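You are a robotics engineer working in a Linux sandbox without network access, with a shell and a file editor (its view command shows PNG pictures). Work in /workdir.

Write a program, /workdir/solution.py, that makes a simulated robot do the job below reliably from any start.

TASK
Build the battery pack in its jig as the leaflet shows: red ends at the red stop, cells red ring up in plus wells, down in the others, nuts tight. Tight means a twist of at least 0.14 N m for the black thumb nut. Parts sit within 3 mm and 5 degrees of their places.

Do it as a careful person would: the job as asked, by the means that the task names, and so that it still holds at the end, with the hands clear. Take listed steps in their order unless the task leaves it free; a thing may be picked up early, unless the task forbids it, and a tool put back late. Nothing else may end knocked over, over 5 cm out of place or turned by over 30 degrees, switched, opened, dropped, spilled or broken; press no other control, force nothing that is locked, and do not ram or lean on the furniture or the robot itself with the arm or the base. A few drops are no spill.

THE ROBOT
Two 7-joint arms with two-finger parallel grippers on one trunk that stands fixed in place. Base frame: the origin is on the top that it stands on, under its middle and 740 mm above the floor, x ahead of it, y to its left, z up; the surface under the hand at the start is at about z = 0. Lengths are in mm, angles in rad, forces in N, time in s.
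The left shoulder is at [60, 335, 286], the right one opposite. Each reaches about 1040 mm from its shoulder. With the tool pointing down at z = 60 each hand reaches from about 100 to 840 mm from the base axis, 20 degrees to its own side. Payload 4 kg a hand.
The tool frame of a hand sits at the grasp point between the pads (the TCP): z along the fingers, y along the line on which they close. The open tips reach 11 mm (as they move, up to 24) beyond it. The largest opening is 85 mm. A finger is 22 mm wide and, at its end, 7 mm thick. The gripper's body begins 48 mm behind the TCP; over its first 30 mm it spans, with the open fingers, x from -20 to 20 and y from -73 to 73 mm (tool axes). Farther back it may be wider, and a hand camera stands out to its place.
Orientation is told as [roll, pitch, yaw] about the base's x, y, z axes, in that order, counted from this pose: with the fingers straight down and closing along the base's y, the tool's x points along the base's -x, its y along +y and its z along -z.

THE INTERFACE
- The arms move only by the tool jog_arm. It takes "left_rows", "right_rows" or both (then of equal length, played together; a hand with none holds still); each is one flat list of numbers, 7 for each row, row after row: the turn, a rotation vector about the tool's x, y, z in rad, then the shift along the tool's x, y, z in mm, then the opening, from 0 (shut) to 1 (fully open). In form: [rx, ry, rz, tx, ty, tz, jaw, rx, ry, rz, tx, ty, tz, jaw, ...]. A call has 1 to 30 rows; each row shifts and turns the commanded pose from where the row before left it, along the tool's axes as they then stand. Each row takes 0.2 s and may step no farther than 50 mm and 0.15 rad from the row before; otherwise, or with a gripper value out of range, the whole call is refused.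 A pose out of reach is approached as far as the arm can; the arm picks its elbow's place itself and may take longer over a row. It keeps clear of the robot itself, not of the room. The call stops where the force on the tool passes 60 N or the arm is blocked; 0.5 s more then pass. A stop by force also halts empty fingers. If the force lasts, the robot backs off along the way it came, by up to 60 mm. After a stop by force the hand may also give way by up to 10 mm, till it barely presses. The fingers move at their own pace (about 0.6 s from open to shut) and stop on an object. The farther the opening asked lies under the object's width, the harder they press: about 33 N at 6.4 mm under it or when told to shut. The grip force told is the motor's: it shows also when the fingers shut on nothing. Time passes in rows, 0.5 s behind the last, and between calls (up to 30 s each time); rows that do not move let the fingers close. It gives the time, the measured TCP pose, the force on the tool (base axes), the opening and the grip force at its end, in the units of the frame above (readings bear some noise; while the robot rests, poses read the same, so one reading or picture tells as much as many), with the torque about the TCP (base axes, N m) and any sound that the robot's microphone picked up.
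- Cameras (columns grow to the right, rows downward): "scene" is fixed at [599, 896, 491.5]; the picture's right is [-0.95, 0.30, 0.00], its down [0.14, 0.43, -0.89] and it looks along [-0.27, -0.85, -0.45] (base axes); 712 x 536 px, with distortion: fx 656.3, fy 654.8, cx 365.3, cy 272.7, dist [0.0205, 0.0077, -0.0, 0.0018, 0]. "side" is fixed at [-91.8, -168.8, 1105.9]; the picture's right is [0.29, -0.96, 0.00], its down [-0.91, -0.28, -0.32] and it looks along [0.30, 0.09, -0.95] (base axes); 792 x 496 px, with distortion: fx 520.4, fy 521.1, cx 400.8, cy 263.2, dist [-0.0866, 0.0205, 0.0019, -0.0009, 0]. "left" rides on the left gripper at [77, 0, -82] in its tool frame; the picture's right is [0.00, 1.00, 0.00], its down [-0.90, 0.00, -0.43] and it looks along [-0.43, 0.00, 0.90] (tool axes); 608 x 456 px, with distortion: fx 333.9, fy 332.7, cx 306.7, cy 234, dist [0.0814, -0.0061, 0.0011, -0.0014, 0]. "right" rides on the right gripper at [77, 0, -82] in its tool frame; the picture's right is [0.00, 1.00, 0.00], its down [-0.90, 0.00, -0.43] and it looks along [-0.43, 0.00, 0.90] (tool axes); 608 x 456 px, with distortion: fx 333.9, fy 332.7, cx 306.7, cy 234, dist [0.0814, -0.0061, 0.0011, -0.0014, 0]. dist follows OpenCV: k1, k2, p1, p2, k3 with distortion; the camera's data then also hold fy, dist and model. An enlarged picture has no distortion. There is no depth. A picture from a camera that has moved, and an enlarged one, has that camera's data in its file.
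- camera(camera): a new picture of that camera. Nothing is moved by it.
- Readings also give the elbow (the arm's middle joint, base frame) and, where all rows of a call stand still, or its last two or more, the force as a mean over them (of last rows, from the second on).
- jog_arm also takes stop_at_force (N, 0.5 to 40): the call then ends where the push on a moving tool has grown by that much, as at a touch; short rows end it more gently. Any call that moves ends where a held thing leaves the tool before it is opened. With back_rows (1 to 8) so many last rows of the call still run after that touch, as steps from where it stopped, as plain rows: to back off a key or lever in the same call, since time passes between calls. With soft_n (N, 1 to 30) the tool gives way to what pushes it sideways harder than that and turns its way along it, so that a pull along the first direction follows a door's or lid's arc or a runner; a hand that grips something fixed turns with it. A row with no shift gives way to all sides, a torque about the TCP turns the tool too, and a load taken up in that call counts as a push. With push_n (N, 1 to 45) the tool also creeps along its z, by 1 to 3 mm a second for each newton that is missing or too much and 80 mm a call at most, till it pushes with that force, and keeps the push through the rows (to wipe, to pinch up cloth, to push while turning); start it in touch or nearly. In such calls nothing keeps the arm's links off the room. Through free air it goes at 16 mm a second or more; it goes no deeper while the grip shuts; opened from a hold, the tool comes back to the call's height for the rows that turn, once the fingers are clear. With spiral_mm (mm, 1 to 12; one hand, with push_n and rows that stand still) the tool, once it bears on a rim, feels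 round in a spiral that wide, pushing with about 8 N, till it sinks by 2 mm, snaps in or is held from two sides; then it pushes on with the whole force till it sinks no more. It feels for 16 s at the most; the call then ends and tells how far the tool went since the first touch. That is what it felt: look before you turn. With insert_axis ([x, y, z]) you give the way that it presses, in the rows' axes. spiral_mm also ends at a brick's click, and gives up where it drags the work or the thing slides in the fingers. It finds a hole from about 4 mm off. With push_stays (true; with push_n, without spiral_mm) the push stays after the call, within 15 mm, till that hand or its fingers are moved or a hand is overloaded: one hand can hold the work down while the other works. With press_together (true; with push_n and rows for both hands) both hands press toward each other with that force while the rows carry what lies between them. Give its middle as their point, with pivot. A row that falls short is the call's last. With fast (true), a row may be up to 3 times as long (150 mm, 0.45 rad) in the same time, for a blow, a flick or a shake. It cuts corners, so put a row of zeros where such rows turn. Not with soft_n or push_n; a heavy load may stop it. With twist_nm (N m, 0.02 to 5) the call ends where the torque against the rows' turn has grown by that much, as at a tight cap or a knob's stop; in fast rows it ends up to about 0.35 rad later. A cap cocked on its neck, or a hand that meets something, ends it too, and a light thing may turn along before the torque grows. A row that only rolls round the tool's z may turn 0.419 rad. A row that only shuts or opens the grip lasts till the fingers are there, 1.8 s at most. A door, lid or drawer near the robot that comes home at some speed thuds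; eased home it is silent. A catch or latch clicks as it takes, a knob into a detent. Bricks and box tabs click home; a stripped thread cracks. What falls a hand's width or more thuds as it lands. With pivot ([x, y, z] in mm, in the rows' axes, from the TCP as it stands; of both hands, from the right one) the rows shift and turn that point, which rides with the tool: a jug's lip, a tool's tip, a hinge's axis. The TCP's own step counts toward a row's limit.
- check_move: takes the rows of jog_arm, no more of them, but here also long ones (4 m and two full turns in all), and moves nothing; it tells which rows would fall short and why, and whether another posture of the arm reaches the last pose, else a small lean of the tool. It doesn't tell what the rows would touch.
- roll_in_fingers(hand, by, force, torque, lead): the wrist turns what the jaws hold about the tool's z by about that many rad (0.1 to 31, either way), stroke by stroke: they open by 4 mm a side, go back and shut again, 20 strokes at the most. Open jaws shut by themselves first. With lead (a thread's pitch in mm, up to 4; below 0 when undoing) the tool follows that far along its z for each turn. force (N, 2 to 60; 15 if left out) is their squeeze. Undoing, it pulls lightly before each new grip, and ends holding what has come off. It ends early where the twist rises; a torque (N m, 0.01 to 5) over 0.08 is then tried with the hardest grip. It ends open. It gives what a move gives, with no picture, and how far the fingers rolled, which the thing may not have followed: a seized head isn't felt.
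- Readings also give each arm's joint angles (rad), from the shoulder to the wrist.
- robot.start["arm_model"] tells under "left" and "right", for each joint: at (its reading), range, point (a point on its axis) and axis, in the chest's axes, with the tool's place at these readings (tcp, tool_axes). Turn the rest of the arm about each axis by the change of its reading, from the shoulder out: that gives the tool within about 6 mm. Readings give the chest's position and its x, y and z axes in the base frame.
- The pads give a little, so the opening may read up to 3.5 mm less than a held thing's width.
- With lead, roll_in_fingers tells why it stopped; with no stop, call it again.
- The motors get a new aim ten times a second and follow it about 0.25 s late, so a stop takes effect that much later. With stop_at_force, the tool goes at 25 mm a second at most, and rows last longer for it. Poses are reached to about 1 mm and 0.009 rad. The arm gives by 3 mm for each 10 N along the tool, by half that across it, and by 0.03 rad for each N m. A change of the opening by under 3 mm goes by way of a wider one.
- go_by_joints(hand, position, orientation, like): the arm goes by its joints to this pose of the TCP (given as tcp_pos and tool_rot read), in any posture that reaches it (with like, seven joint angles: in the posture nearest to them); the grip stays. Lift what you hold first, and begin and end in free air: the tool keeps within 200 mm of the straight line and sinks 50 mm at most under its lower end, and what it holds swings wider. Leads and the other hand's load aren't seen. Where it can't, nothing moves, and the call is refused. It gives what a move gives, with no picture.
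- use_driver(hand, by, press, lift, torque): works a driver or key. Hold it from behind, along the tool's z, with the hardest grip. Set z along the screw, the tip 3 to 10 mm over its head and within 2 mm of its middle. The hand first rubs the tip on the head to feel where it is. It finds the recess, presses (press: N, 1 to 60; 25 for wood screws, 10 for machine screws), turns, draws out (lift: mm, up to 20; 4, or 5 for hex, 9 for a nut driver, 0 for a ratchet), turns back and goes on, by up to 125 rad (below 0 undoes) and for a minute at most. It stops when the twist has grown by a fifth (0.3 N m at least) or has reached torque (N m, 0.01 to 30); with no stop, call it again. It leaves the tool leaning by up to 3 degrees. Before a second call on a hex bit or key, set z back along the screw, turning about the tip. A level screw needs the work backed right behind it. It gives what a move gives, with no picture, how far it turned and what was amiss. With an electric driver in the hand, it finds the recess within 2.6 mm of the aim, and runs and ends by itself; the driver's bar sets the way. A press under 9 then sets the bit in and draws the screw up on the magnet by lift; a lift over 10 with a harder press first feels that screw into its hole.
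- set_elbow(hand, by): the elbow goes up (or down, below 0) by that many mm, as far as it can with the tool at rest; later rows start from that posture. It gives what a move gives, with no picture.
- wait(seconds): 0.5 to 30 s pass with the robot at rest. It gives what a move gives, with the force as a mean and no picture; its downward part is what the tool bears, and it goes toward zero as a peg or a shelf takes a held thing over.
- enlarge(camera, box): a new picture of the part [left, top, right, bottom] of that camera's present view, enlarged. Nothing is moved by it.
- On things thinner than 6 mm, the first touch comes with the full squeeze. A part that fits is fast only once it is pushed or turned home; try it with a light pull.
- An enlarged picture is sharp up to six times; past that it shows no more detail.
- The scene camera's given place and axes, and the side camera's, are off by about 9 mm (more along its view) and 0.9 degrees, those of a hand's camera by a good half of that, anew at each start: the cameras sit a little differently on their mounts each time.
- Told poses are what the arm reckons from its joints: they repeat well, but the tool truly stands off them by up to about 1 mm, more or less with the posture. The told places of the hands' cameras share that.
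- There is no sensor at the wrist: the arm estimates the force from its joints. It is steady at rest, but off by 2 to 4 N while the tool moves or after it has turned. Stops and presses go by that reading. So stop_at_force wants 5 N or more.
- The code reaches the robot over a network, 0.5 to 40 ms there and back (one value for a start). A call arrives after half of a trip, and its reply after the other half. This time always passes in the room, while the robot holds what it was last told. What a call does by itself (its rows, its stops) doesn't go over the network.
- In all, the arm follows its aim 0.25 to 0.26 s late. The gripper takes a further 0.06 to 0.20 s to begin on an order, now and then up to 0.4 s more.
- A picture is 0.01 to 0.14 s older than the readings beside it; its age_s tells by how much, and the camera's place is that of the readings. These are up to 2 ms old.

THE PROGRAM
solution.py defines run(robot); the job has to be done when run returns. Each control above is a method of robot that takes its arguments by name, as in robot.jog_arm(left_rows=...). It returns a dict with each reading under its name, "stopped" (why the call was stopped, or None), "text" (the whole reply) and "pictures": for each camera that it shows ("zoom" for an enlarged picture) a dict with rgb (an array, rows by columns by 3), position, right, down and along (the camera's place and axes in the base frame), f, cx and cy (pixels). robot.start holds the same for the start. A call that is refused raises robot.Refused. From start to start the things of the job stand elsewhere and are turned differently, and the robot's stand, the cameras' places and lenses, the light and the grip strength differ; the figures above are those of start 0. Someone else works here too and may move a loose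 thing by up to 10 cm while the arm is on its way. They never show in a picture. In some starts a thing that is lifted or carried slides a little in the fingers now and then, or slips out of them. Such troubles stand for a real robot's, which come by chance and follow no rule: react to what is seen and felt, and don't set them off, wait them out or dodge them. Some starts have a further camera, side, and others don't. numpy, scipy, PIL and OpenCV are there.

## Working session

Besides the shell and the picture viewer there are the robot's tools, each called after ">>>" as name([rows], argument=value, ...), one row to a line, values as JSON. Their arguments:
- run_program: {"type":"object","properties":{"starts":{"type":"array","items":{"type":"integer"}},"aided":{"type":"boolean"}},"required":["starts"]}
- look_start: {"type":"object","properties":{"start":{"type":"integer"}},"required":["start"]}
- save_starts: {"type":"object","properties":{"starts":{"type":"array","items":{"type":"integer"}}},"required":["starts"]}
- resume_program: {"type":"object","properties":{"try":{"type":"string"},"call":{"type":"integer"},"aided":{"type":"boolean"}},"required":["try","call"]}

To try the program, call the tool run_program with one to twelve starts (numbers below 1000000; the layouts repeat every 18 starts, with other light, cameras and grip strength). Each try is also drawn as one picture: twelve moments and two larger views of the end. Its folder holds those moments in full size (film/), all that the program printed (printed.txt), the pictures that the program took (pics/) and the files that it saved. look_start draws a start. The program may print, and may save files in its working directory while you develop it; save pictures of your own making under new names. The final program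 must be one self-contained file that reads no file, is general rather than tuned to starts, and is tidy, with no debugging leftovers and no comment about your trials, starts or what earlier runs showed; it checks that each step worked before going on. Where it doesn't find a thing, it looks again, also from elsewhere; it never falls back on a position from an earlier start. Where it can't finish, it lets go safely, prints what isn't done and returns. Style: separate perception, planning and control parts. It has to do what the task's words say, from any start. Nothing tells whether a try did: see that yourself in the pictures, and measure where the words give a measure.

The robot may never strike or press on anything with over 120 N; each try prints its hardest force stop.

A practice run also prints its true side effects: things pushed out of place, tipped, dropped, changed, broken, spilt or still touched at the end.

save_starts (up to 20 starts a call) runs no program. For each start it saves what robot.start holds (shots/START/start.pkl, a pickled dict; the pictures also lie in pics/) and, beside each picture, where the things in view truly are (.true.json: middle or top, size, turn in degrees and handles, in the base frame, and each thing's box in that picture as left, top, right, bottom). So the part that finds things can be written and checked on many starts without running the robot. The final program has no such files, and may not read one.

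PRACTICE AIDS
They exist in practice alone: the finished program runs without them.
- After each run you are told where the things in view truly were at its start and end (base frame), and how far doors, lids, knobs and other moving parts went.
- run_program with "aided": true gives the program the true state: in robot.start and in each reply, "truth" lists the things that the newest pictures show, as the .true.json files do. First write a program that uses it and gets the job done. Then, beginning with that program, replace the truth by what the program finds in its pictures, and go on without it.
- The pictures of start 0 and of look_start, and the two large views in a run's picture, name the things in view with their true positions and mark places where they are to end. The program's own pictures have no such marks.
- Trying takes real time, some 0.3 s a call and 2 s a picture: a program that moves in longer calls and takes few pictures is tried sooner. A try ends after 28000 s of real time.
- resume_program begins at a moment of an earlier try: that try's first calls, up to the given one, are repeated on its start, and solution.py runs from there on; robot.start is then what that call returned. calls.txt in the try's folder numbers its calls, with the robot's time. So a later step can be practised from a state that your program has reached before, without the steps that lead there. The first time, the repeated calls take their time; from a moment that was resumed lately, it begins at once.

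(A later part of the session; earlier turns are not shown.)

```bash
cd /workdir && cat src/20_shapes.py
```

```text
# =============================================================================
# What the robot and the things of the job look like
# =============================================================================

DOWN = np.diag([-1.0, 1.0, -1.0])                     # the tool's axes when it points down
CAMERA = shift(77, 0, -82) @ turn(Y, -0.4447) @ turn(Z, PI / 2)
CAMERA_FOCAL, CAMERA_SIZE = 334.0, np.array([608, 456])
FULL_OPENING = 85.2


def tip_reach(opening):
    """How far the finger tips stand beyond the TCP."""
    return math.sqrt(57.5 ** 2 - (opening / 2 - 5.7) ** 2) - 33.3


def finger_pad():
    """The visible end of a finger; its origin lies on the gripping face, at the tip."""
    return [box(11.19, (0, 1.43), (-37.8, -3.7), DARK), box(11.19, (1.43, 6.5), (-37.8, -3.7), GREY),
            box(8, (0, 1.43), (-3.7, 0), DARK), box(8, (1.43, 6.5), (-3.7, 0), GREY),
            box(7.16, (6.5, 13.5), (-37.8, -8), DARK), box(7.16, (1.4, 6.5), (-38.8, -37.8), DARK)]


OPEN_FINGERS = Shape(solid for spin in (0, PI) for solid in
                     placed(turn(Z, spin) @ shift(0, 42.98, 10.74) @ turn(X, 0.0028), finger_pad()))


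def hand_parts(opening):
    """The hand in the tool frame: groups of solids, each with the room that it wants around it."""
    def bar(a, b, half_width):
        a, b = np.r_[0, a], np.r_[0, b]
        along = unit(b - a)
        frame = pose(np.c_[X, np.cross(along, X), along], (a + b) / 2)
        return Solid(frame, (half_width, 6.3, norm(b - a) / 2 + 5), False, DARK)

    half, tip = opening / 2, tip_reach(opening)
    pivot = np.array([half + 7.5, tip - 44.5])
    knuckle = pivot + (18, -6.5)
    swung = 0.699 - math.atan2(pivot[0] - 13.2, pivot[1] + 77.8) - 0.119
    driver = np.array([30.6 + 31.7 * math.cos(swung), -83.8 + 31.7 * math.sin(swung)])
    pad = [box(11.2, (half, half + 6.6), (tip - 38, tip), DARK),
           box(7.2, (half + 6.6, half + 13.6), (tip - 38, tip - 6.5), DARK)]
    linkage = [bar(pivot, knuckle, 15), bar((13.2, -77.8), pivot, 18), bar(knuckle, driver, 14)]
    body = [box(15, 24, (-70, -48), DARK), box(16, 42, (-102, -68), DARK), peg(0, 0, (-200, -101), 38, DARK),
            box((66, 99), 14, (-116, -85), DARK), box((38, 70), 7, (-128, -106), DARK),
            box((30, 80), 47, (-166, -142), WHITE), box((-55, -30), 15, (-120, -83), DARK)]
    return [(pad + placed(turn(Z, PI), pad), 0.0), (linkage + placed(turn(Z, PI), linkage), 2.5), (body, 7.0)]


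def hand_solids(opening):
    return [solid for solids, _ in hand_parts(opening) for solid in solids]


@functools.lru_cache(maxsize=None)
def hand_probes(opening):
    """Points on the hand, each with the room that it wants around it."""
    groups = [(Shape(solids).skin(7.6 + 1.6 * room), room) for solids, room in hand_parts(opening)]
    return np.vstack([points for points, _ in groups]), np.concatenate([np.full(len(p), r) for p, r in groups])


CAMERA_MAST = [peg(0, 0, (0, 100), 48, GREY), box((-115, 78), 30, (88, 135), DARK), peg(0, 0, (100, 1100), 22, DARK)]


@dataclass(eq=False)
class Grip:
    """The tool's pose in a part's frame, and the part's width between the pads."""
    pose: np.ndarray
    width: float
    cost: float = 0.0


@dataclass(eq=False)
class Kind:
    """A sort of thing. It is spotted by its key colour, may rest with any of ups pointing up,
    and looks the same under each of twins. Its origin is the middle of its underside."""
    name: str
    solids: list
    key: int
    count: int = 1
    ups: tuple = (Z,)
    twins: tuple = (np.eye(4),)
    round: bool = False
    grips: list = field(default_factory=list)

    def __post_init__(self):
        self.shape = Shape(self.solids)
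        self.size = float(np.ptp(self.shape.skin(12), axis=0).max())
        self.skin = self.shape.skin(max(4.0, self.size / 18))
        self.surface = self.shape.surface(max(2.8, self.size / 22))
        self.middle = np.average(self.surface.points, axis=0, weights=self.surface.areas)

    def resting(self, up):
        """The pose in which it lies on z = 0 with that side up and its middle over the origin."""
        turned = pose(swing(up, Z)) @ shift(-self.middle)
        return shift(0, 0, -carry(turned, self.skin)[:, 2].min()) @ turned

    def pinched(self, up, closing, width, levels, offsets=(0,), cost=0.0):
        """Adds grips for when it rests with that side up: the tips end at levels over its
        underside, at offsets along it, with the tool upright or leaning."""
        foot = carry(inv(self.resting(up)), np.zeros(3))
        foot += closing * ((Z * width / 2 - foot) @ closing)
        for (rank, level), offset, lean, side in itertools.product(
                enumerate(levels), offsets, np.radians(np.arange(-45, 46, 15)), (1, -1)):
            z = rotation_of(closing * lean) @ -up
            x = np.cross(side * closing, z)
            tip = foot + offset * np.cross(up, closing) + up * (level + 6 * abs(math.sin(lean)))
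            tip += 5 * np.sign(round(x @ up, 3)) * x
            self.grips.append(Grip(pose(np.c_[x, side * closing, z], tip - z * tip_reach(width)), width,
                                   cost + 0.5 * rank + abs(offset) / 50 + 1.5 * abs(lean)))
        return self


POST_X, WELL_X, POCKET_X = 84.0, [62.5 - 25 * k for k in range(6)], [50.0, 0.0, -50.0]
HALF_TURN = (np.eye(4), turn(Z, PI))
ANY_TURN = tuple(turn(Z, k * PI / 6) for k in range(12))
ANY_SIDE = (Z, -Z, Y, -Y)
ALONG = (0, -24, 24, -50, 50)


def post_holes(z, radius):
    return [spot((side * POST_X, 0, z), Z, radius, OTHER) for side in (1, -1)]


def end_stop(colour):
    return [box((94, 107), 23.2, (8, 24), colour), box((76.5, 94), (17, 23.2), (8, 24), colour),
            box((76.5, 94), (-23.2, -17), (8, 24), colour)]


def post(x):
    return [peg(x, 0, (36, 58), 3.8), peg(x, 0, (58, 92), 2.0), peg(x, 0, (92, 107), 2.1, WHITE)]


JIG = Kind("jig", [box(128, 42, (0, 8), GREY)] + end_stop(RED) + placed(turn(Z, PI), end_stop(WHITE)), RED)

CASE = Kind("cell case", [box((-93, 76), 16, (0, 36), DARK), box((76, 93), 16, (0, 4), DARK),
                          box((76, 93), 16, (4, 36), RED)] + post(POST_X) + post(-POST_X)
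            + [spot((x, 16 * side, 23.5), side * Y, 8.1, WHITE if k % 2 else RED)
               for k, x in enumerate(WELL_X) for side in (1, -1)], RED, ups=(Z, Y, -Y))
CASE.pinched(Z, Y, 32, (17, 23), ALONG).pinched(Y, Z, 36, (12,), ALONG).pinched(-Y, Z, 36, (12,), ALONG)

CELL = Kind("cell", [peg(0, 0, (0, 56), 10.5, MINT), peg(0, 0, (56, 70), 10.5, RED),
                     peg(0, 0, (70, 70.5), 4, WHITE)], MINT, 6, (Z, X, -Z), ANY_TURN, True)
CELL.pinched(Z, Y, 21, (46, 53)).pinched(-Z, Y, 21, (46, 53)).pinched(X, Y, 21, (2.5, 6), (-19, 19, 0))

FRAME = Kind("cell frame", [box(93, 16, (0, 19.4), WHITE)] + post_holes(19.4, 2.45)
             + [patch((x - 20.5, x + 20.5), 7.5, 19.4, OTHER) for x in POCKET_X]
             + [spot((x, 0, 0), -Z, 10.8, OTHER) for x in WELL_X], WHITE, 1, (Z, -Z, Y), HALF_TURN)
FRAME.pinched(Z, Y, 32, (4, 9), ALONG).pinched(-Z, Y, 32, (4,), ALONG).pinched(Y, Z, 19.4, (14,), ALONG)

LINK = Kind("cell link", [box(20, 7, (0, 1.8), COPPER), box(17, 6, (1.8, 13.8), ORANGE)],
            ORANGE, 3, (Z, Y, -Z), HALF_TURN)
LINK.pinched(Z, Y, 12, (5, 7.5)).pinched(Z, X, 34, (5, 7.5), cost=1.0)
LINK.pinched(Y, X, 40, (1.5, 4)).pinched(-Z, X, 40, (1.5, 4)).pinched(-Z, Y, 14, (3,), cost=1.0)

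BOARD = Kind("balance board", [box(93, 16, (0, 1.8), GREEN), peg(POST_X, 0, (1.8, 9), 7.45, RED),
                               peg(-POST_X, 0, (1.8, 9), 7.45, DARK), patch((66, 76), 11.2, 1.8, RED),
                               box(11, (-14.4, -6), (1.8, 7.5), WHITE)] + post_holes(9, 2.35), GREEN, ups=(Z, -Z))
BOARD.pinched(Z, Y, 32, (-5, -2.5, 0.3), ALONG).pinched(-Z, Y, 32, (2,), ALONG)

COVER = Kind("pack cover", [box(93, 19.5, (17, 20), BLUE), box(93, (17, 19.5), (0, 17), BLUE),
                            box(93, (-19.5, -17), (0, 17), BLUE), patch(50, 13, 20, WHITE)] + post_holes(20, 2.5),
             BLUE, 1, (Z, -Z, Y), HALF_TURN)
COVER.pinched(Z, Y, 39, (6, 10), ALONG).pinched(-Z, Y, 39, (2,), ALONG).pinched(Y, Z, 20, (20,), ALONG)

NUT = Kind("thumb nut", [peg(0, 0, (0, 11), 9.9, DARK), spot((0, 0, 11), Z, 2.3, OTHER)], DARK, 2, (Z, X),
           ANY_TURN, True)
NUT.pinched(Z, Y, 20, (2.5, 5)).pinched(X, Y, 20, (2.5, 5))

LEAFLET = Kind("leaflet", placed(shift(0, -96, 2) @ turn(X, 1.05), [box(210, (0, 303), (-3, 0), WHITE)])
               + [box(205, (-90, 96), (0, 3), WHITE)]
               + placed(shift(0, 78, 0) @ turn(X, 1.95), [box(130, (0, 190), (0, 50), WHITE)]), WHITE)
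CELL_HOLDER = Kind("cell holder", [box(140, 105, (0, 6), GREY)]
                   + [solid for x in (35, 105) for y in (-70, 0, 70)
                      for solid in (peg(x, y, (6, 22), 16, GREY), spot((x, y, 22), Z, 11.3, DARK))], GREY)
PARTS_HOLDER = Kind("parts holder", [box(145, 110, (0, 6), GREY)], GREY)
BIN = Kind("bin", [box(78, 56, (0, 80), ORANGE)], ORANGE)
SPOOL = Kind("wire spool", [peg(0, 0, (0, 4), 42, DARK), peg(0, 0, (4, 56), 34, BLUE),
                            peg(0, 0, (56, 60), 42, DARK)], BLUE, round=True)

PARTS = (CASE, COVER, FRAME, BOARD, CELL, LINK, NUT)
```

```bash
cd /workdir && cat src/30_vision.py src/40_world.py
```

```text
# =============================================================================
# Perception: pictures, colours, and fitting shapes to them
# =============================================================================

TABLE_RGB = np.array([50.0, 77.0, 76.0])

# Per colour, in a picture balanced on the table top: log(R/G), log(B/G) and
# log brightness as (mean, spread), and the correlation of the first two.
PALETTE = [
    (TABLE, (-0.38, 0.07), (-0.01, 0.04), (4.35, 0.30), 0.0),
    (GREY, (-0.02, 0.06), (0.04, 0.035), (4.45, 0.25), 0.0),
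    (DARK, (0.0, 0.10), (0.02, 0.07), (3.55, 0.38), 0.0),
    (WHITE, (0.03, 0.05), (-0.05, 0.035), (4.95, 0.35), 0.0),
    (RED, (0.95, 0.22), (-0.10, 0.09), (4.75, 0.40), -0.5),
    (ORANGE, (0.55, 0.10), (-0.65, 0.20), (4.80, 0.45), -0.5),
    (COPPER, (0.85, 0.14), (-0.65, 0.22), (4.30, 0.45), -0.3),
    (BLUE, (-0.45, 0.17), (0.48, 0.10), (4.60, 0.45), -0.4),
    (MINT, (-0.42, 0.10), (-0.15, 0.04), (4.65, 0.35), 0.2),
    (GREEN, (-0.70, 0.15), (-0.37, 0.08), (4.30, 0.30), 0.8),
]


def colour_odds(rgb):
    """Probability of each colour (last axis) for balanced RGB values."""
    logs = np.log(np.maximum(rgb, 0) + np.float32(6))
    features = logs[..., 0] - logs[..., 1], logs[..., 2] - logs[..., 1], logs.max(-1)
    odds = np.full(rgb.shape[:-1] + (OTHER + 1,), 0.3, np.float32)
    for colour, *bells, link in PALETTE:
        a, b, v = [(f - np.float32(mean)) / np.float32(spread) for f, (mean, spread) in zip(features, bells)]
        if colour == DARK:
            v = np.maximum(v, 0)
        squares = (a * a + b * b - 2 * link * a * b) / (1 - link * link) + v * v
        volume = math.prod(spread for _, spread in bells) * math.sqrt(1 - link * link)
        odds[..., colour] = (1 + squares / 10) ** -6.5 / volume
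    return odds / odds.sum(-1, keepdims=True)


def table_tone(rgb):
    """The table top's colour in a picture, or None where too little of it shows."""
    small = cv2.resize(rgb.astype(np.float32), None, fx=0.25, fy=0.25, interpolation=cv2.INTER_AREA) + 1
    red, blue = small[..., 0] / small[..., 1], small[..., 2] / small[..., 1]
    teal = (red > 0.5) & (red < 0.8) & (blue > 0.85) & (blue < 1.25) & (small[..., 1] > 30)
    return np.median(small[teal], axis=0) - 1 if teal.mean() > 0.1 else None


class View:
    """An undistorted, colour-balanced picture with its camera's pose."""

    def __init__(self, picture, tone, mount=None, station=None, wobble=(0.3, 0.001)):
        self.focal = np.array([picture["f"], picture.get("fy", picture["f"])], float)
        self.centre = np.array([picture["cx"], picture["cy"]], float)
        rgb = np.asarray(picture["rgb"], np.float32)
        if picture.get("dist") is not None:
            matrix = np.vstack([np.c_[np.diag(self.focal), self.centre], Z])
            rgb = cv2.undistort(rgb, matrix, np.asarray(picture["dist"], float))
        self.rgb = rgb * (TABLE_RGB / tone).astype(np.float32)
        self.size = np.array(rgb.shape[1::-1])
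        axes = Rotation.from_matrix(np.c_[picture["right"], picture["down"], picture["along"]]).as_matrix()
        self.told = pose(axes, picture["position"])
        self.pose = self.told if mount is None else self.told @ mount
        self.station, self.wobble = station, wobble
        self.robot = []
        self.blockers = Shape([])
        self._blurred, self._odds = {}, None

    @property
    def eye(self):
        return self.pose[:3, 3]

    @property
    def odds(self):
        if self._odds is None:
            self._odds = colour_odds(self.blurred(1.0))
        return self._odds

    def blurred(self, sigma):
        if sigma not in self._blurred:
            self._blurred[sigma] = cv2.GaussianBlur(self.rgb, (0, 0), sigma)
        return self._blurred[sigma]

    def project(self, points):
        local = carry(inv(self.pose), points)
        return local[..., :2] / np.maximum(local[..., 2:], 1.0) * self.focal + self.centre

    def rays(self, pixels):
        flat = (np.asarray(pixels, float) - self.centre) / self.focal
        return unit(np.concatenate([flat, np.ones_like(flat[..., :1])], -1)) @ self.pose[:3, :3].T

    def at_height(self, pixels, z):
        rays = self.rays(pixels)
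        return self.eye + rays * ((z - self.eye[2]) / np.minimum(rays[..., 2:], -0.02))

    def scale(self, point):
        """Pixels for each mm at a point."""
        return self.focal[0] / max((point - self.eye) @ self.pose[:3, 2], 20.0)

    def holds(self, pixels, rim=1.0):
        return ((pixels >= rim) & (pixels <= self.size - 1 - rim)).all(-1)

    def cast(self, shape, where, pixels):
        return shape.cast(carry(inv(where), self.eye), self.rays(pixels) @ where[:3, :3])


@dataclass
class Guess:
    """A shape's pose to be fitted, with its spread along and about the axes of frame."""
    shape: Shape
    pose: np.ndarray
    spread: tuple
    frame: np.ndarray = field(default_factory=lambda: np.eye(4))
    support: float = 0.0
    count: int = 0
    doubt: np.ndarray = None


def visible_edges(view, guess, others):
    """Edge points of a guess that show as a change of colour: points, normals, colours on both sides."""
    shape, where = guess.shape, guess.pose
    scale = view.scale(where[:3, 3])
    points, tangents = shape.edges(carry(inv(where), view.eye), max(0.8, 6 / scale))
    world = carry(where, points)
    pixels = view.project(world)
    keep = view.holds(pixels, 4)
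    points, tangents, world, pixels = points[keep], tangents[keep], world[keep], pixels[keep]
    normals = unit(view.project(world + tangents @ where[:3, :3].T * 0.1) - pixels)[:, ::-1] * [1, -1]
    ranges = np.linalg.norm(world - view.eye, axis=1)
    palette = np.r_[shape.colours, -1]
    sides = [view.cast(shape, where, pixels + normals * step) for step in (-0.3, 0.3, -2.0, 2.0)]
    colours = [palette[index] for _, index in sides]
    nearest = np.minimum(sides[0][0], sides[1][0])
    keep = (np.abs(nearest - ranges) < 0.3 + 3 / scale + 3 / math.sqrt(scale)) & (colours[0] != colours[1])
    keep &= (colours[0] == colours[2]) & (colours[1] == colours[3])
    keep &= view.blockers.cast(view.eye, view.rays(pixels), 0.8)[0] > ranges - 1
    for other in others:
        keep &= view.cast(other.shape, other.pose, pixels)[0] > ranges - 1
    return points[keep], normals[keep], colours[0][keep], colours[1][keep]


def find_edges(view, pixels, normals, before, after, span):
    """Searches along each normal for the edge between two colours (-1: any but the other one)."""
    step = max(0.5, span / 14)
    pad = math.ceil(2.0 / step) if step < 1.5 else 2
    count = math.ceil(span / step) + pad + 1
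    offsets = np.arange(-count, count + 1) * step
    line = pixels[:, None] + offsets[:, None] * normals[:, None]
    image = view.blurred(0.7 if step < 1.5 else 1.5)
    profile = 0
    for aside in (-1.5, 0, 1.5):
        spots = (line + aside * (normals[:, None, ::-1] * [1, -1])).astype(np.float32)
        profile = profile + cv2.remap(image, spots, None, cv2.INTER_CUBIC, borderMode=cv2.BORDER_REPLICATE) / 3
    slope = np.linalg.norm(profile[:, 2:] - profile[:, :-2], axis=2) / min(2 * step, 2.0)
    slope = np.pad(slope, ((0, 0), (1, 1)))
    odds = colour_odds(profile)
    odds[..., ORANGE] = odds[..., COPPER] = odds[..., ORANGE] + odds[..., COPPER]
    odds[..., DARK] += 0.3 * odds[..., GREY]
    odds[..., GREY] += 0.3 * (odds[..., DARK] + odds[..., WHITE])
    odds[..., OTHER] = 0.5
    rows = np.arange(len(pixels))

    def fits(colour, opposite):
        own = odds[rows, :, np.where(colour < 0, opposite, colour)]
        return np.clip(np.where(colour[:, None] < 0, 1 - own, own), 0, 1) + 0.08

    inner = slice(pad, -pad)
    peak = (slope >= np.roll(slope, 1, 1)) & (slope >= np.roll(slope, -1, 1)) & (slope > 1.3)
    agree = fits(before, after)[:, :-2 * pad] * fits(after, before)[:, 2 * pad:]
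    score = (peak * np.sqrt(slope))[:, inner] * agree * np.exp(-0.7 * (offsets[inner] / span) ** 2)
    best = score.argmax(1) + pad
    left, top, right = (slope[rows, best + k] for k in (-1, 0, 1))
    found = offsets[best] + step * 0.5 * (left - right) / np.minimum(left - 2 * top + right, -1e-6)
    trust = np.minimum(1, top / 4) * np.minimum(1, 4 * agree[rows, best - pad]) * (score.max(1) > 0)
    return pixels + found[:, None] * normals, trust


def fit(guesses, views, span):
    """Moves the guesses, and within their wobble the cameras, until the shapes' edges lie on the
    pictures' edges. Span is how far off, in mm, the edges may lie to begin with."""
    stations = list(dict.fromkeys(view.station for view in views))
    anchors = [next(v for v in views if v.station == s) for s in stations]
    movers = guesses + anchors
    priors = [m.pose.copy() for m in movers]
    weights = [np.kron(np.eye(2), g.frame[:3, :3].T) / np.array(g.spread)[:, None] for g in guesses]
    weights += [np.diag(1 / np.repeat(view.wobble, 3)) for view in anchors]
    size = 6 * len(movers)
    spans = [span / 2.2 ** k for k in range(6) if span / 2.2 ** k > 0.35] + [0.3, 0.3]
    for span in spans:
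        matches = []
        for (g, guess), view in itertools.product(enumerate(guesses), views):
            points, normals, before, after = visible_edges(view, guess, [o for o in guesses if o is not guess])
            if len(points) >= 6:
                scale = view.scale(guess.pose[:3, 3])
                reach = max(2.0, span * scale)
                edges, trust = find_edges(view, view.project(carry(guess.pose, points)), normals, before, after, reach)
                noise = math.hypot(0.3, 0.06 * scale, 0.1 * reach) * math.sqrt(max(1, len(points) / 40))
                matches.append((g, view, points, normals, edges, trust, reach, noise))
        for softness in (1.0, 0.5, 0.3, 0.25):
            normal, pull = np.zeros((size, size)), np.zeros(size)
            tally = np.zeros((len(guesses), 2))
            for m, (mover, prior, weight) in enumerate(zip(movers, priors, weights)):
                block = slice(6 * m, 6 * m + 6)
                normal[block, block] = weight.T @ weight
                pull[block] = normal[block, block] @ between(mover.pose, prior)
            for g, view, points, normals, edges, trust, reach, noise in matches:
                world = carry(guesses[g].pose, points)
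                local = carry(inv(view.pose), world)
                miss = ((edges - view.project(world)) * normals).sum(1)
                slant = normals * view.focal / local[:, 2:]
                slant = np.c_[slant, -(slant * local[:, :2]).sum(1) / local[:, 2]] @ view.pose[:3, :3].T
                rows = np.c_[slant, np.cross(world - guesses[g].pose[:3, 3], slant),
                             -slant, -np.cross(world - view.eye, slant)]
                share = trust / (1 + (miss / (softness * reach)) ** 2) ** 2 / noise ** 2
                index = np.r_[6 * g + np.arange(6), 6 * (len(guesses) + stations.index(view.station)) + np.arange(6)]
                normal[np.ix_(index, index)] += rows.T @ (rows * share[:, None])
                pull[index] += rows.T @ (share * miss)
                tally[g] += ((np.abs(miss) < 0.6 * reach) & (trust > 0.15)).sum(), len(miss)
            steps = np.linalg.solve(normal, pull).reshape(-1, 6)
            for guess, step in zip(guesses, steps):
                guess.pose = moved(guess.pose, step)
            for view in views:
                view.pose = moved(view.pose, steps[len(guesses) + stations.index(view.station)])
    doubt = np.linalg.inv(normal)
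    for g, guess in enumerate(guesses):
        guess.count = int(tally[g, 0])
        guess.support = tally[g, 0] / max(tally[g, 1], 1)
        guess.doubt = np.sqrt(np.diag(doubt)[6 * g:6 * g + 6])
    return doubt


# =============================================================================
# Perception: what is where on the table
# =============================================================================

@dataclass(eq=False)
class Thing:
    kind: Kind
    pose: np.ndarray
    seated: bool = False

    @property
    def middle(self):
        return carry(self.pose, self.kind.middle)

    @property
    def skin(self):
        return carry(self.pose, self.kind.skin)


def fence(points):
    """The convex outline of points, as rows of inward normal and offset."""
    corners = cv2.convexHull(np.asarray(points, np.float32)[:, :2].copy())[:, 0].astype(float)
    normals = unit(np.roll(corners, -1, 0) - corners)[:, ::-1] * [-1, 1]
    return np.c_[normals, -(normals * corners).sum(1)]


def depth_in(outline, points):
    return (points[..., :2] @ outline[:, :2].T + outline[:, 2]).min(-1)


class World:
    """The things known so far, and how far the table reaches: walls may stand anywhere beyond it."""
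    GRID = np.stack(np.meshgrid(np.arange(-500, 1401, 20.0), np.arange(-1200, 1201, 20.0), 0.0, indexing="ij"),
                    -1)[:, :, 0]

    def __init__(self, robot_ground):
        self.things = []
        self.robot_ground = robot_ground
        self.table_seen = np.zeros(self.GRID.shape[:2], bool)
        self.table = self.room = fence(robot_ground)

    def of(self, kind):
        return [thing for thing in self.things if thing.kind is kind]

    @property
    def floor(self):
        """Until the tall leaflet is found, the arms stay above its height."""
        return 0.0 if self.of(LEAFLET) else 285.0

    def solids(self, without=()):
        return [s for thing in self.things if thing not in without for s in placed(thing.pose, thing.kind.solids)]

    def inside(self, points):
        return depth_in(self.room, points) + 20

    def table_points(self):
        return self.GRID[depth_in(self.table, self.GRID) > 0]

    def chart(self, view):
        """Widens the known table top by what a view shows of it."""
        pixels = view.project(self.GRID)
        shown = view.holds(pixels, 3) & (unit(view.eye - self.GRID)[..., 2] > 0.3)
        columns, rows = np.round(pixels[shown]).astype(int).T
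        top = cv2.erode((view.odds[..., TABLE] > 0.6).astype(np.uint8), np.ones((3, 3), np.uint8))
        self.table_seen[shown] |= top[rows, columns] > 0
        solid = cv2.morphologyEx(self.table_seen.astype(np.uint8), cv2.MORPH_OPEN, np.ones((3, 3), np.uint8))
        count, labels, stats, _ = cv2.connectedComponentsWithStats(solid)
        points = self.GRID[(labels > 0) & (stats[labels, cv2.CC_STAT_AREA] > 40)]
        if len(points):
            self.table, self.room = fence(points), fence(np.vstack([points, self.robot_ground]))
```

```bash
cd /workdir && cat src/50_planning.py
```

```text
# =============================================================================
# Planning: postures, clearance, routes, viewpoints and ways to handle a part
# =============================================================================

CLUTTER_TOP = 125.0          # no part reaches this high, wherever it may have been moved to
MAX_LEAN = 0.86              # of the tool from the vertical, near the table


def spins(axis, angles):
    """Rotation matrices about y (axis 1) or z (axis 2)."""
    i, j = (2, 0) if axis == 1 else (0, 1)
    result = np.zeros(angles.shape + (3, 3))
    result[..., axis, axis] = 1
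    result[..., i, i] = result[..., j, j] = np.cos(angles)
    result[..., j, i] = np.sin(angles)
    result[..., i, j] = -result[..., j, i]
    return result


def lean_of(tools):
    return np.arccos(np.clip(-tools[..., 2, 2], -1, 1))


class Chain:
    """An arm's kinematics. At zero readings it points up, its joints turning about z and y by turns."""
    SWIVELS = np.array([0.0, 0.35, -0.35, 0.75, -0.75, 1.15, -1.15])

    def __init__(self, model, chest):
        self.low, self.high = np.array(model["range"], float).T
        points, axes = carry(chest, model["point"]), unit(model["axis"]) @ chest[:3, :3].T
        tool = chest @ pose(Rotation.from_matrix(np.transpose(model["tool_axes"])).as_matrix(), model["tcp"])
        for j in reversed(range(7)):
            back = shift(points[j]) @ turn(axes[j], -model["at"][j]) @ shift(-points[j])
            points[j + 1:], axes[j + 1:] = carry(back, points[j + 1:]), axes[j + 1:] @ back[:3, :3].T
            tool = back @ tool
        self.signs = np.sign(axes.sum(1))
        self.points, self.tool = np.vstack([points, tool[:3, 3]]), tool[:3, :3]
        self.shoulder = np.r_[points[0, :2], points[1, 2]]

    def forward(self, joints):
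        """Elbows, wrists and tool poses for joint angles (last axis)."""
        angles = np.asarray(joints) * self.signs
        rotation, places = np.eye(3), [self.points[0]]
        for j, link in enumerate(np.diff(self.points, axis=0)):
            rotation = rotation @ spins(2 - j % 2, angles[..., j])
            places.append(places[-1] + rotation @ link)
        tools = np.zeros(angles.shape[:-1] + (4, 4))
        tools[..., :3, :3], tools[..., :3, 3], tools[..., 3, 3] = rotation @ self.tool, places[7], 1
        return places[3], places[5], tools

    def solve(self, tools):
        """Joint angles of several postures for each tool pose, and how strained each is (inf: impossible)."""
        upper, fore = np.diff(self.points[[1, 3, 5], 2])
        out, back = self.points[2, 1] - self.points[0, 1], self.points[5, 1] - self.points[2, 1]
        wrists = tools[:, :3, 3] - tools[:, :3, 2] * (self.points[7, 2] - self.points[5, 2]) - self.shoulder
        level, rise = np.hypot(wrists[:, :1], wrists[:, 1:2]), wrists[:, 2:]
        swivel = np.broadcast_to(self.SWIVELS, (len(tools), len(self.SWIVELS)))
        aside = 0.0
        for _ in range(3):
            squares = level ** 2 + rise ** 2 - upper ** 2 - fore ** 2 - back ** 2 - out ** 2 - 2 * out * aside
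            elbow = np.arccos(np.clip(squares / (2 * upper * fore) + 0 * swivel, -1, 1))
            aside = fore * np.sin(elbow) * np.sin(swivel) + back * np.cos(swivel)
        ahead = fore * np.sin(elbow) * np.cos(swivel) - back * np.sin(swivel)
        skew = np.arcsin(np.clip((aside + out) / level, -1, 1))
        first = wrap(np.arctan2(wrists[:, 1:2], wrists[:, :1]) - skew)
        second = np.arctan2(level * np.cos(skew), rise) - np.arctan2(ahead, upper + fore * np.cos(elbow))
        forearm = spins(2, first) @ spins(1, second) @ spins(2, swivel) @ spins(1, elbow)
        rest = np.swapaxes(forearm, -1, -2) @ tools[:, None, :3, :3] @ self.tool.T
        joints = self.signs * np.stack([first, second, swivel, elbow, np.arctan2(rest[..., 1, 2], rest[..., 0, 2]),
                                        np.arccos(np.clip(rest[..., 2, 2], -1, 1)),
                                        np.arctan2(rest[..., 2, 1], -rest[..., 2, 0])], -1)
        joints = np.concatenate([joints, wrap(joints * [1, 1, 1, 1, 1, -1, 1] + [0, 0, 0, 0, PI, 0, PI])], 1)
        slack = np.minimum(joints - self.low, self.high - joints) - [0.2, 0.1, 0.2, 0.04, 0.2, 0.05, 0.2]
        slack[..., 3] = np.minimum(slack[..., 3], joints[..., 3] - 0.25)
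        strain = (np.abs(joints) @ [0.1, 0, 0.7, 0, 0.25, 0, 0.03] + 2 * np.maximum(0.3 - slack, 0).sum(-1)
                  + 4 * np.maximum(0.4 - np.abs(joints[..., 5]), 0))
        possible = (slack > 0).all(-1) & np.tile(np.abs(skew) < 1.2, 2)
        return joints, np.where(possible, strain, np.inf)

    def solids(self, joints, opening):
        elbow, wrist, tool = self.forward(joints)
        links = [(self.shoulder, elbow, 55), (elbow, wrist, 50), (wrist, carry(tool, -195 * Z), 46)]
        return placed(tool, hand_solids(opening)) + [rod(a - 40 * unit(b - a), b + 5 * unit(b - a), radius, WHITE)
                                                     for a, b, radius in links]

    def column(self):
        x, y, z = self.shoulder
        return [peg(x, y, (0, z + 50), 48, WHITE), box((x - 64, x), (y - 24, y + 24), (0, 110), WHITE)]


@dataclass
class Reach:
    """How an arm comes to a tool pose: by joints to a hover, then along a straight line."""
    arm: "Arm"
    tool: np.ndarray
    hover: np.ndarray
    joints: np.ndarray
    opening: float
    cost: float


@dataclass
class Pick:
    thing: "Thing"
    twin: np.ndarray
    grip: Grip
    reach: Reach


@dataclass
class Handover:
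    """The giver's joint angles, and how the taker comes to its grip."""
    joints: np.ndarray
    reach: Reach
    grip: Grip


def cheapest(costs, attempt, patience):
    """Tries the candidates in order of their least cost, and returns the best result."""
    best = None
    for index in np.argsort(costs)[:patience]:
        if not costs[index] < (best[0] if best else np.inf):
            break
        found = attempt(index)
        if found and (not best or costs[index] + found[0] < best[0]):
            best = costs[index] + found[0], found[1]


class Planner:
    def __init__(self, world, arms):
        self.world, self.arms = world, arms

    def other(self, arm):
        return next(a for a in self.arms if a is not arm)

    def fixtures(self):
        return CAMERA_MAST + [solid for arm in self.arms for solid in arm.chain.column()]

    def scenery(self, without=(), extra=()):
        return Shape([s for s in self.world.solids(without) if not s.mark] + self.fixtures() + list(extra))

    # ---- clearance ----

    def clearance(self, arm, joints, opening, scenery, load=None, floor=0.0):
        """For each posture, the room to spare around the arm, its hand and the points of its load."""
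        probes, wants = hand_probes(round(opening))
        if load is not None:
            probes, wants = np.vstack([probes, load]), np.r_[wants, np.zeros(len(load))]
        wants = np.r_[wants, np.full(17, 62.0)]
        result = []
        for elbow, wrist, tool in zip(*arm.chain.forward(np.reshape(joints, (-1, 7)))):
            hand = carry(tool, probes)
            limbs = np.vstack([np.linspace(arm.chain.shoulder, elbow, 10)[4:], np.linspace(elbow, wrist, 8)[1:],
                               np.linspace(wrist, carry(tool, -190 * Z), 5)[1:]])
            points = np.vstack([hand, limbs])
            gaps = np.r_[scenery.distance(hand, 45.0), scenery.distance(limbs, 100.0)]
            gaps = np.minimum(gaps, np.minimum(points[:, 2] - floor, self.world.inside(points)))
            result.append((gaps - wants).min())
        return np.array(result)

    def descents(self, tools, heights):
        """Hover poses over tool poses, such that the way down passes between the pads."""
        ways = unit(Z - tools[:, 2, 1:2] * tools[:, :3, 1])
        hovers = tools.copy()
        hovers[:, :3, 3] += ways * np.reshape(heights, (-1, 1))
        return hovers

    def postures(self, arm, tools, hovers):
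        """Joint angles at the tool poses and at their hovers, and the cost of each posture."""
        (low, low_strain), (high, high_strain) = arm.chain.solve(tools), arm.chain.solve(hovers)
        cost = (low_strain + high_strain) / 2 + 0.06 * np.abs(high - arm.joints).sum(-1)
        return low, high, np.where(np.abs(high - low).max(-1) < 1.1, cost, np.inf)

    def approach_room(self, arm, low, high, length, opening, scenery):
        """The room on the last stretch to a tool pose, or None where the hand would bump."""
        if self.clearance(arm, low, opening, scenery)[0] < 0.1:
            return None
        steps = np.array([9, 22, 40, 65, 95, 130, 170]) / length
        rooms = self.clearance(arm, low + np.outer(np.r_[steps[steps < 0.9], 1], high - low), opening, scenery)
        return rooms.min() if rooms.min() > 1.0 and rooms[-1] > 6 else None

    # ---- routes ----

    def home(self, arm):
        """A folded posture, high and as far to the arm's own side as the room allows."""
        side = np.sign(arm.chain.shoulder[1])
        bearings = side * np.radians(np.arange(80, -41, -10))
        tools = np.array([shift(arm.chain.shoulder * [1, 1, 0] + 330 * ray_of(b) + 400 * Z)
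                          @ turn(Z, b + PI) @ pose(DOWN) for b in bearings])
        joints = arm.chain.solve(tools)[0][:, 0]
        rooms = self.clearance(arm, joints, FULL_OPENING, self.scenery())
        return joints[np.argmax(np.minimum(rooms, 25))]

    def route(self, arm, goal, scenery):
        """Postures to pass on the way to goal, or None."""
        start, load, floor = arm.joints, arm.load(), self.world.floor
        ends = [min(8.0, room - 1.5) for room in self.clearance(arm, [start, goal], arm.opening, scenery, load, floor)]

        def clear(a, b):
            places = arm.chain.forward(np.linspace(a, b, 8))[2]
            travel = sum(norm(between(p, q) * np.repeat((1, 150), 3)) for p, q in itertools.pairwise(places))
            shares = np.linspace(0, 1, int(travel / 30) + 3)
            for share in shares[np.argsort(np.abs(shares - 0.5))]:
                near = ([ends[0]] if a is start and share * travel < 120 else []) + (
                    [ends[1]] if b is goal and (1 - share) * travel < 120 else [])
                room = self.clearance(arm, a + share * (b - a), arm.opening, scenery, load, floor)[0]
                if room < min(near + [8.0]):
                    return False
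            return True

        def raised(joints, height):
            tool = arm.chain.forward(joints)[2]
            inward = unit((arm.chain.shoulder - tool[:3, 3]) * [1, 1, 0])
            for pull in (0, 60, 140):
                options, strain = arm.chain.solve((shift(height * Z + pull * inward) @ tool)[None])
                change = np.where(np.isfinite(strain[0]), np.abs(options[0] - joints).max(1), np.inf)
                if change.min() < 1.3:
                    return options[0, change.argmin()]
            return joints

        middles = [[], [(start + goal) / 2]] + [[np.r_[share * start[0] + (1 - share) * goal[0], arm.home[1:6],
                                                       (start[6] + goal[6]) / 2]] for share in (0.5, 1, 0)]
        for middle, height in itertools.product(middles, (0, 50, 130, 240)):
            vias = [raised(via, height) for via in middle if height or len(middle) == 1]
            for ways in ([vias], [vias, [raised(start, height)] + vias + [raised(goal, height)]])[height > 0]:
                if all(clear(a, b) for a, b in itertools.pairwise([start] + ways + [goal])):
                    return ways + [goal]
        return None

    # ---- looking ----

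    def viewpoint(self, arms, targets, ranges, slant=0.3, unlike=(), extra=(), without=(), need=0.7):
        """An arm and its joint angles for a good look at targets: from about slant off the
        vertical, and from another side than the lines of sight in unlike."""
        focus = targets.mean(0)
        sight = unit(Z - 0.33 * X)
        tools, costs = [], []
        for yaw, pitch, (rank, distance) in itertools.product(
                np.arange(12) * PI / 6, (0.3, 0, -0.3, -0.6, -0.85, 0.65, 0.95, 1.25), enumerate(ranges)):
            rotation = (turn(Z, yaw) @ turn(Y, pitch))[:3, :3] @ DOWN
            way = rotation @ sight
            tools.append(pose(rotation, focus - way * distance - rotation @ CAMERA[:3, 3]))
            costs.append(0.5 * rank + 2 * abs(math.acos(-way[2]) - slant)
                         + sum(5 * max(0, 0.75 - math.acos(min(1, way @ old))) for old in unlike))
        tools = np.array(tools)
        solved = [arm.chain.solve(tools) for arm in arms]
        totals = np.array([np.array(costs)[:, None] + 0.5 * strain + 0.12 * np.abs(joints - arm.joints).sum(-1)
                           for arm, (joints, strain) in zip(arms, solved)])
        sceneries = [self.scenery(extra=list(extra) or self.other(arm).parked()) for arm in arms]
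        screen = self.scenery(without, extra)

        def attempt(index):
            a, t = divmod(index, len(tools))
            arm, joints = arms[a], solved[a][0][t, totals[a, t].argmin()]
            eye = carry(tools[t], CAMERA[:3, 3])
            seen = (screen.cast(eye, unit(targets - eye))[0] > np.linalg.norm(targets - eye, axis=1) - 8).mean()
            if seen < need or self.clearance(arm, joints, FULL_OPENING, sceneries[a], None, self.world.floor) < 10:
                return None
            return 2 * (1 - seen), (arm, joints)

        return cheapest(totals.min(2).ravel(), attempt, 250)

    # ---- handling ----

    def put(self, arm, kind, grip, seat, without=()):
        """How an arm with that grip brings a part upright to its seat in the pack, or None."""
        tools = seat @ np.array(kind.twins) @ grip.pose
        if lean_of(tools[0]) > 0.2:
            return None
        drop = carry(seat, kind.skin)[:, 2].min()
        hovers = tools.copy()
        hovers[:, 2, 3] += CLUTTER_TOP + 20 - drop
        low, high, costs = self.postures(arm, tools, hovers)
        costs += 1.5 * np.abs(tools[:, :3, 1] @ seat[:3, 0])[:, None]
        if kind is NUT:
            costs += 0.4 * np.abs(low[..., 6])
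        scenery = self.scenery(without, self.other(arm).parked())

        def attempt(t):
            k = costs[t].argmin()
            room = self.approach_room(arm, low[t, k], high[t, k], CLUTTER_TOP + 20 - drop, grip.width + 8, scenery)
            return room and (0.05 * max(0, 8 - room),
                             Reach(arm, tools[t], hovers[t], high[t, k], grip.width + 8, costs[t, k]))

        return cheapest(costs.min(1), attempt, 12)

    def handover(self, giver, kind, grip, seat, without=()):
        """How the other arm takes a part over in a grip that suits its seat, or None."""
        taker = self.other(giver)
        giving = Shape(placed(grip.pose, hand_solids(grip.width + 14)))
        options = []
        for wanted in (g for g in kind.grips if lean_of(seat @ g.pose) < 0.01):
            probes, wants = hand_probes(round(wanted.width + 20))
            for twin in kind.twins[::3] if kind.round else kind.twins:
                taking = twin @ wanted.pose
                if all((giving.distance(carry(taking @ shift(-back * Z), probes)) - wants).min() > 3
                       for back in (0, 20, 45)):
                    options.append((wanted.cost + abs(taking[:3, 1] @ grip.pose[:3, 1]), taking, wanted))
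        options.sort(key=lambda option: option[0])
        options = [o for o in options[:4] if self.put(taker, kind, Grip(o[1], o[2].width), seat, without)]
        if not options:
            return None

        toward = np.sign(giver.chain.shoulder[1]) * PI / 2
        turns = [turn(Z, toward + swerve) @ turn(Y, PI / 2 + dip) @ turn(Z, roll) for swerve, dip, roll in
                 itertools.product((0, -0.5, 0.5), (0, 0.5, 0.9, 1.3), np.arange(8) * PI / 4)]
        places = [np.array(p, float) for p in itertools.product((260, 340, 420, 500), (0, -110, 110), (215, 280, 350))]
        places = sorted(places, key=lambda p: p[2] / 150 + abs(p[1]) / 300
                        + 0.02 * max(0, 130 - norm((p - seat[:3, 3])[:2])))
        scenery = [s for s in self.scenery(without).solids]
        for place in places:
            takes = np.array([shift(place) @ t for t in turns for _ in options])
            gives = takes @ np.array([inv(taking) @ grip.pose for _ in turns for _, taking, _ in options])
            hovers = takes @ shift(-70 * Z)
            low, high, costs = self.postures(taker, takes, hovers)
            held, strain = giver.chain.solve(gives)
            strain += 0.06 * np.abs(held - giver.joints).sum(-1)
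            totals = costs.min(1) + strain.min(1) + np.tile([o[0] for o in options], len(turns))

            def attempt(t):
                k, joints = costs[t].argmin(), held[t, strain[t].argmin()]
                _, taking, wanted = options[t % len(options)]
                limbs = giver.chain.solids(joints, grip.width)[-3:]
                rooms = np.r_[self.clearance(giver, joints, grip.width, Shape(scenery), None, CLUTTER_TOP),
                              self.clearance(taker, [low[t, k], high[t, k]], FULL_OPENING, Shape(scenery + limbs),
                                             None, CLUTTER_TOP)]
                reach = Reach(taker, takes[t], hovers[t], high[t, k], wanted.width + 20, 0)
                return rooms.min() > 15 and (0, Handover(joints, reach, Grip(taking, wanted.width)))

            found = cheapest(np.where(totals < 5, totals, np.inf), attempt, 15)
            if found:
                return found
        return None

    def best_rest(self, kind, grip):
        """The most nearly upright rest that a part in that grip can be set down in: its rank, which
        side is up, and by how much the part must lean so that the tool does not."""
        ups = [Z] + [twin[:3, :3] @ up for up in kind.ups[1:] for twin in kind.twins]
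        for up in sorted(ups, key=lambda u: (-round(u[2]), u @ grip.pose[:3, 2])):
            excess = math.acos(np.clip(-up @ grip.pose[:3, 2], -1, 1)) - MAX_LEAN
            if excess < (0.3 if kind in (LINK, NUT) else 0):
                return 1 - round(up[2]), up, max(excess, 0)
        return 3, None, None

    def set_down(self, arm, kind, grip, seat, without=()):
        """How an arm puts a part on a free spot of the table, where both arms can reach it if may be."""
        _, up, excess = self.best_rest(kind, grip)
        if up is None:
            return None
        lying = kind.resting(up)
        along = (lying @ grip.pose)[:3, 2]
        lying = turn(unit(np.cross(along, -Z)), excess) @ lying
        bodies = np.vstack([carry(lying, kind.skin), carry(lying @ grip.pose, hand_probes(round(grip.width))[0])])
        lying = shift(0, 0, 0.3 - bodies[:, 2].min()) @ lying

        scenery = self.scenery(without, self.other(arm).parked())
        spots = self.world.table_points(25.0)
        spots = spots[(self.world.inside(spots) > 150) & (np.linalg.norm(spots - seat[:3, 3], axis=1) < 600)]
        half = kind.size / 2 - 15 if kind.size > 100 else 0
        yaws = np.arange(12) * PI / 6
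        rooms = np.array([np.min([scenery.distance(spots + step * half * ray_of(yaw) + 5 * Z, 90.0) + wanted
                                  for step, wanted in ((-1, 22), (-0.5, 12), (0, 0), (0.5, 12), (1, 22))], 0)
                          for yaw in yaws[:6]] * 2).T
        spans = np.array([np.linalg.norm((spots - a.chain.shoulder)[:, :2], axis=1) for a in self.arms])
        awkward = np.minimum(np.maximum(np.abs(spans - 480) - 160, 0) / 30, 2).sum(0)
        costs = (awkward + np.linalg.norm(spots - seat[:3, 3], axis=1) / 500)[:, None] + np.maximum(70 - rooms, 0) / 10
        costs[(rooms < 36) | (np.abs(spans - 480).min(0) > 200)[:, None]] = np.inf
        chosen = [np.unravel_index(i, costs.shape) for i in np.argsort(costs, None)[:1500]]
        tools = np.array([shift(spots[s]) @ turn(Z, yaws[y]) @ lying @ grip.pose for s, y in chosen])
        hovers = tools.copy()
        hovers[:, 2, 3] += CLUTTER_TOP + 15
        low, high, strain = self.postures(arm, tools, hovers)
        scenery = Shape(scenery.solids)

        def attempt(t):
            k = strain[t].argmin()
            rooms = self.clearance(arm, np.linspace(low[t, k], high[t, k], 6), grip.width + 14, scenery, None, -4.0)
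            return rooms.min() > 2 and (0, Reach(arm, tools[t], hovers[t], high[t, k], grip.width + 14, 0))

        return cheapest(np.array([costs[c] for c in chosen]) + strain.min(1), attempt, 60)

    def picks(self, thing, arms, allowed, patience=120):
        """The best way to pick a thing up; allowed tells the extra cost of an arm and grip (None: no use)."""
        kind = thing.kind
        pairs = list(itertools.product(kind.twins, kind.grips))
        tools = thing.pose @ np.array([twin @ grip.pose for twin, grip in pairs])
        tips = np.array([[x, y * (g.width / 2 + 12), tip_reach(g.width), 1] for _, g in pairs
                         for x in (-11, 11) for y in (-1, 1)]).reshape(len(pairs), 4, 4)
        lowest = np.einsum("nj,nkj->nk", tools[:, 2], tips).min(1)
        keep = np.nonzero((lean_of(tools) < MAX_LEAN + 0.05) & (lowest > 0) & (np.abs(tools[:, 2, 1]) < 0.6))[0]
        if not len(keep):
            return None
        tools, pairs = tools[keep], [pairs[i] for i in keep]
        heights = CLUTTER_TOP + 15 - np.minimum(lowest[keep], max(0.0, carry(thing.pose, kind.skin)[:, 2].min()))
        hovers = self.descents(tools, heights)
        solved = [self.postures(arm, tools, hovers) for arm in arms]
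        plain = np.array([g.cost for _, g in pairs]) + 2 * np.abs(tools[:, 2, 1])
        totals = np.array([costs.min(1) + plain for _, _, costs in solved])
        sceneries = [(self.scenery(extra=self.other(arm).parked()), self.scenery([thing])) for arm in arms]
        extras = {}
        for a, t in zip(*np.nonzero(np.isfinite(totals))):
            key = a, pairs[t][1]
            if key not in extras:
                extras[key] = allowed(arms[a], pairs[t][1])
            totals[a, t] += np.inf if extras[key] is None else extras[key]

        def attempt(index):
            a, t = divmod(index, len(tools))
            arm, (low, high, costs), (twin, grip) = arms[a], solved[a], pairs[t]
            k = costs[t].argmin()
            if self.clearance(arm, low[t, k], grip.width, sceneries[a][1])[0] < 0.1:
                return None
            for extra, spare in ((0.0, 22), (0.5, 14), (1.2, 9)):
                room = self.approach_room(arm, low[t, k], high[t, k], heights[t], grip.width + spare, sceneries[a][0])
                if room:
                    reach = Reach(arm, tools[t], hovers[t], high[t, k], grip.width + spare, totals[a, t] + extra)
                    return extra + 0.3 * max(0, min(6, spare / 2 - 1) - room), Pick(thing, twin, grip, reach)
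            return None

        return cheapest(totals.ravel(), attempt, patience)
```

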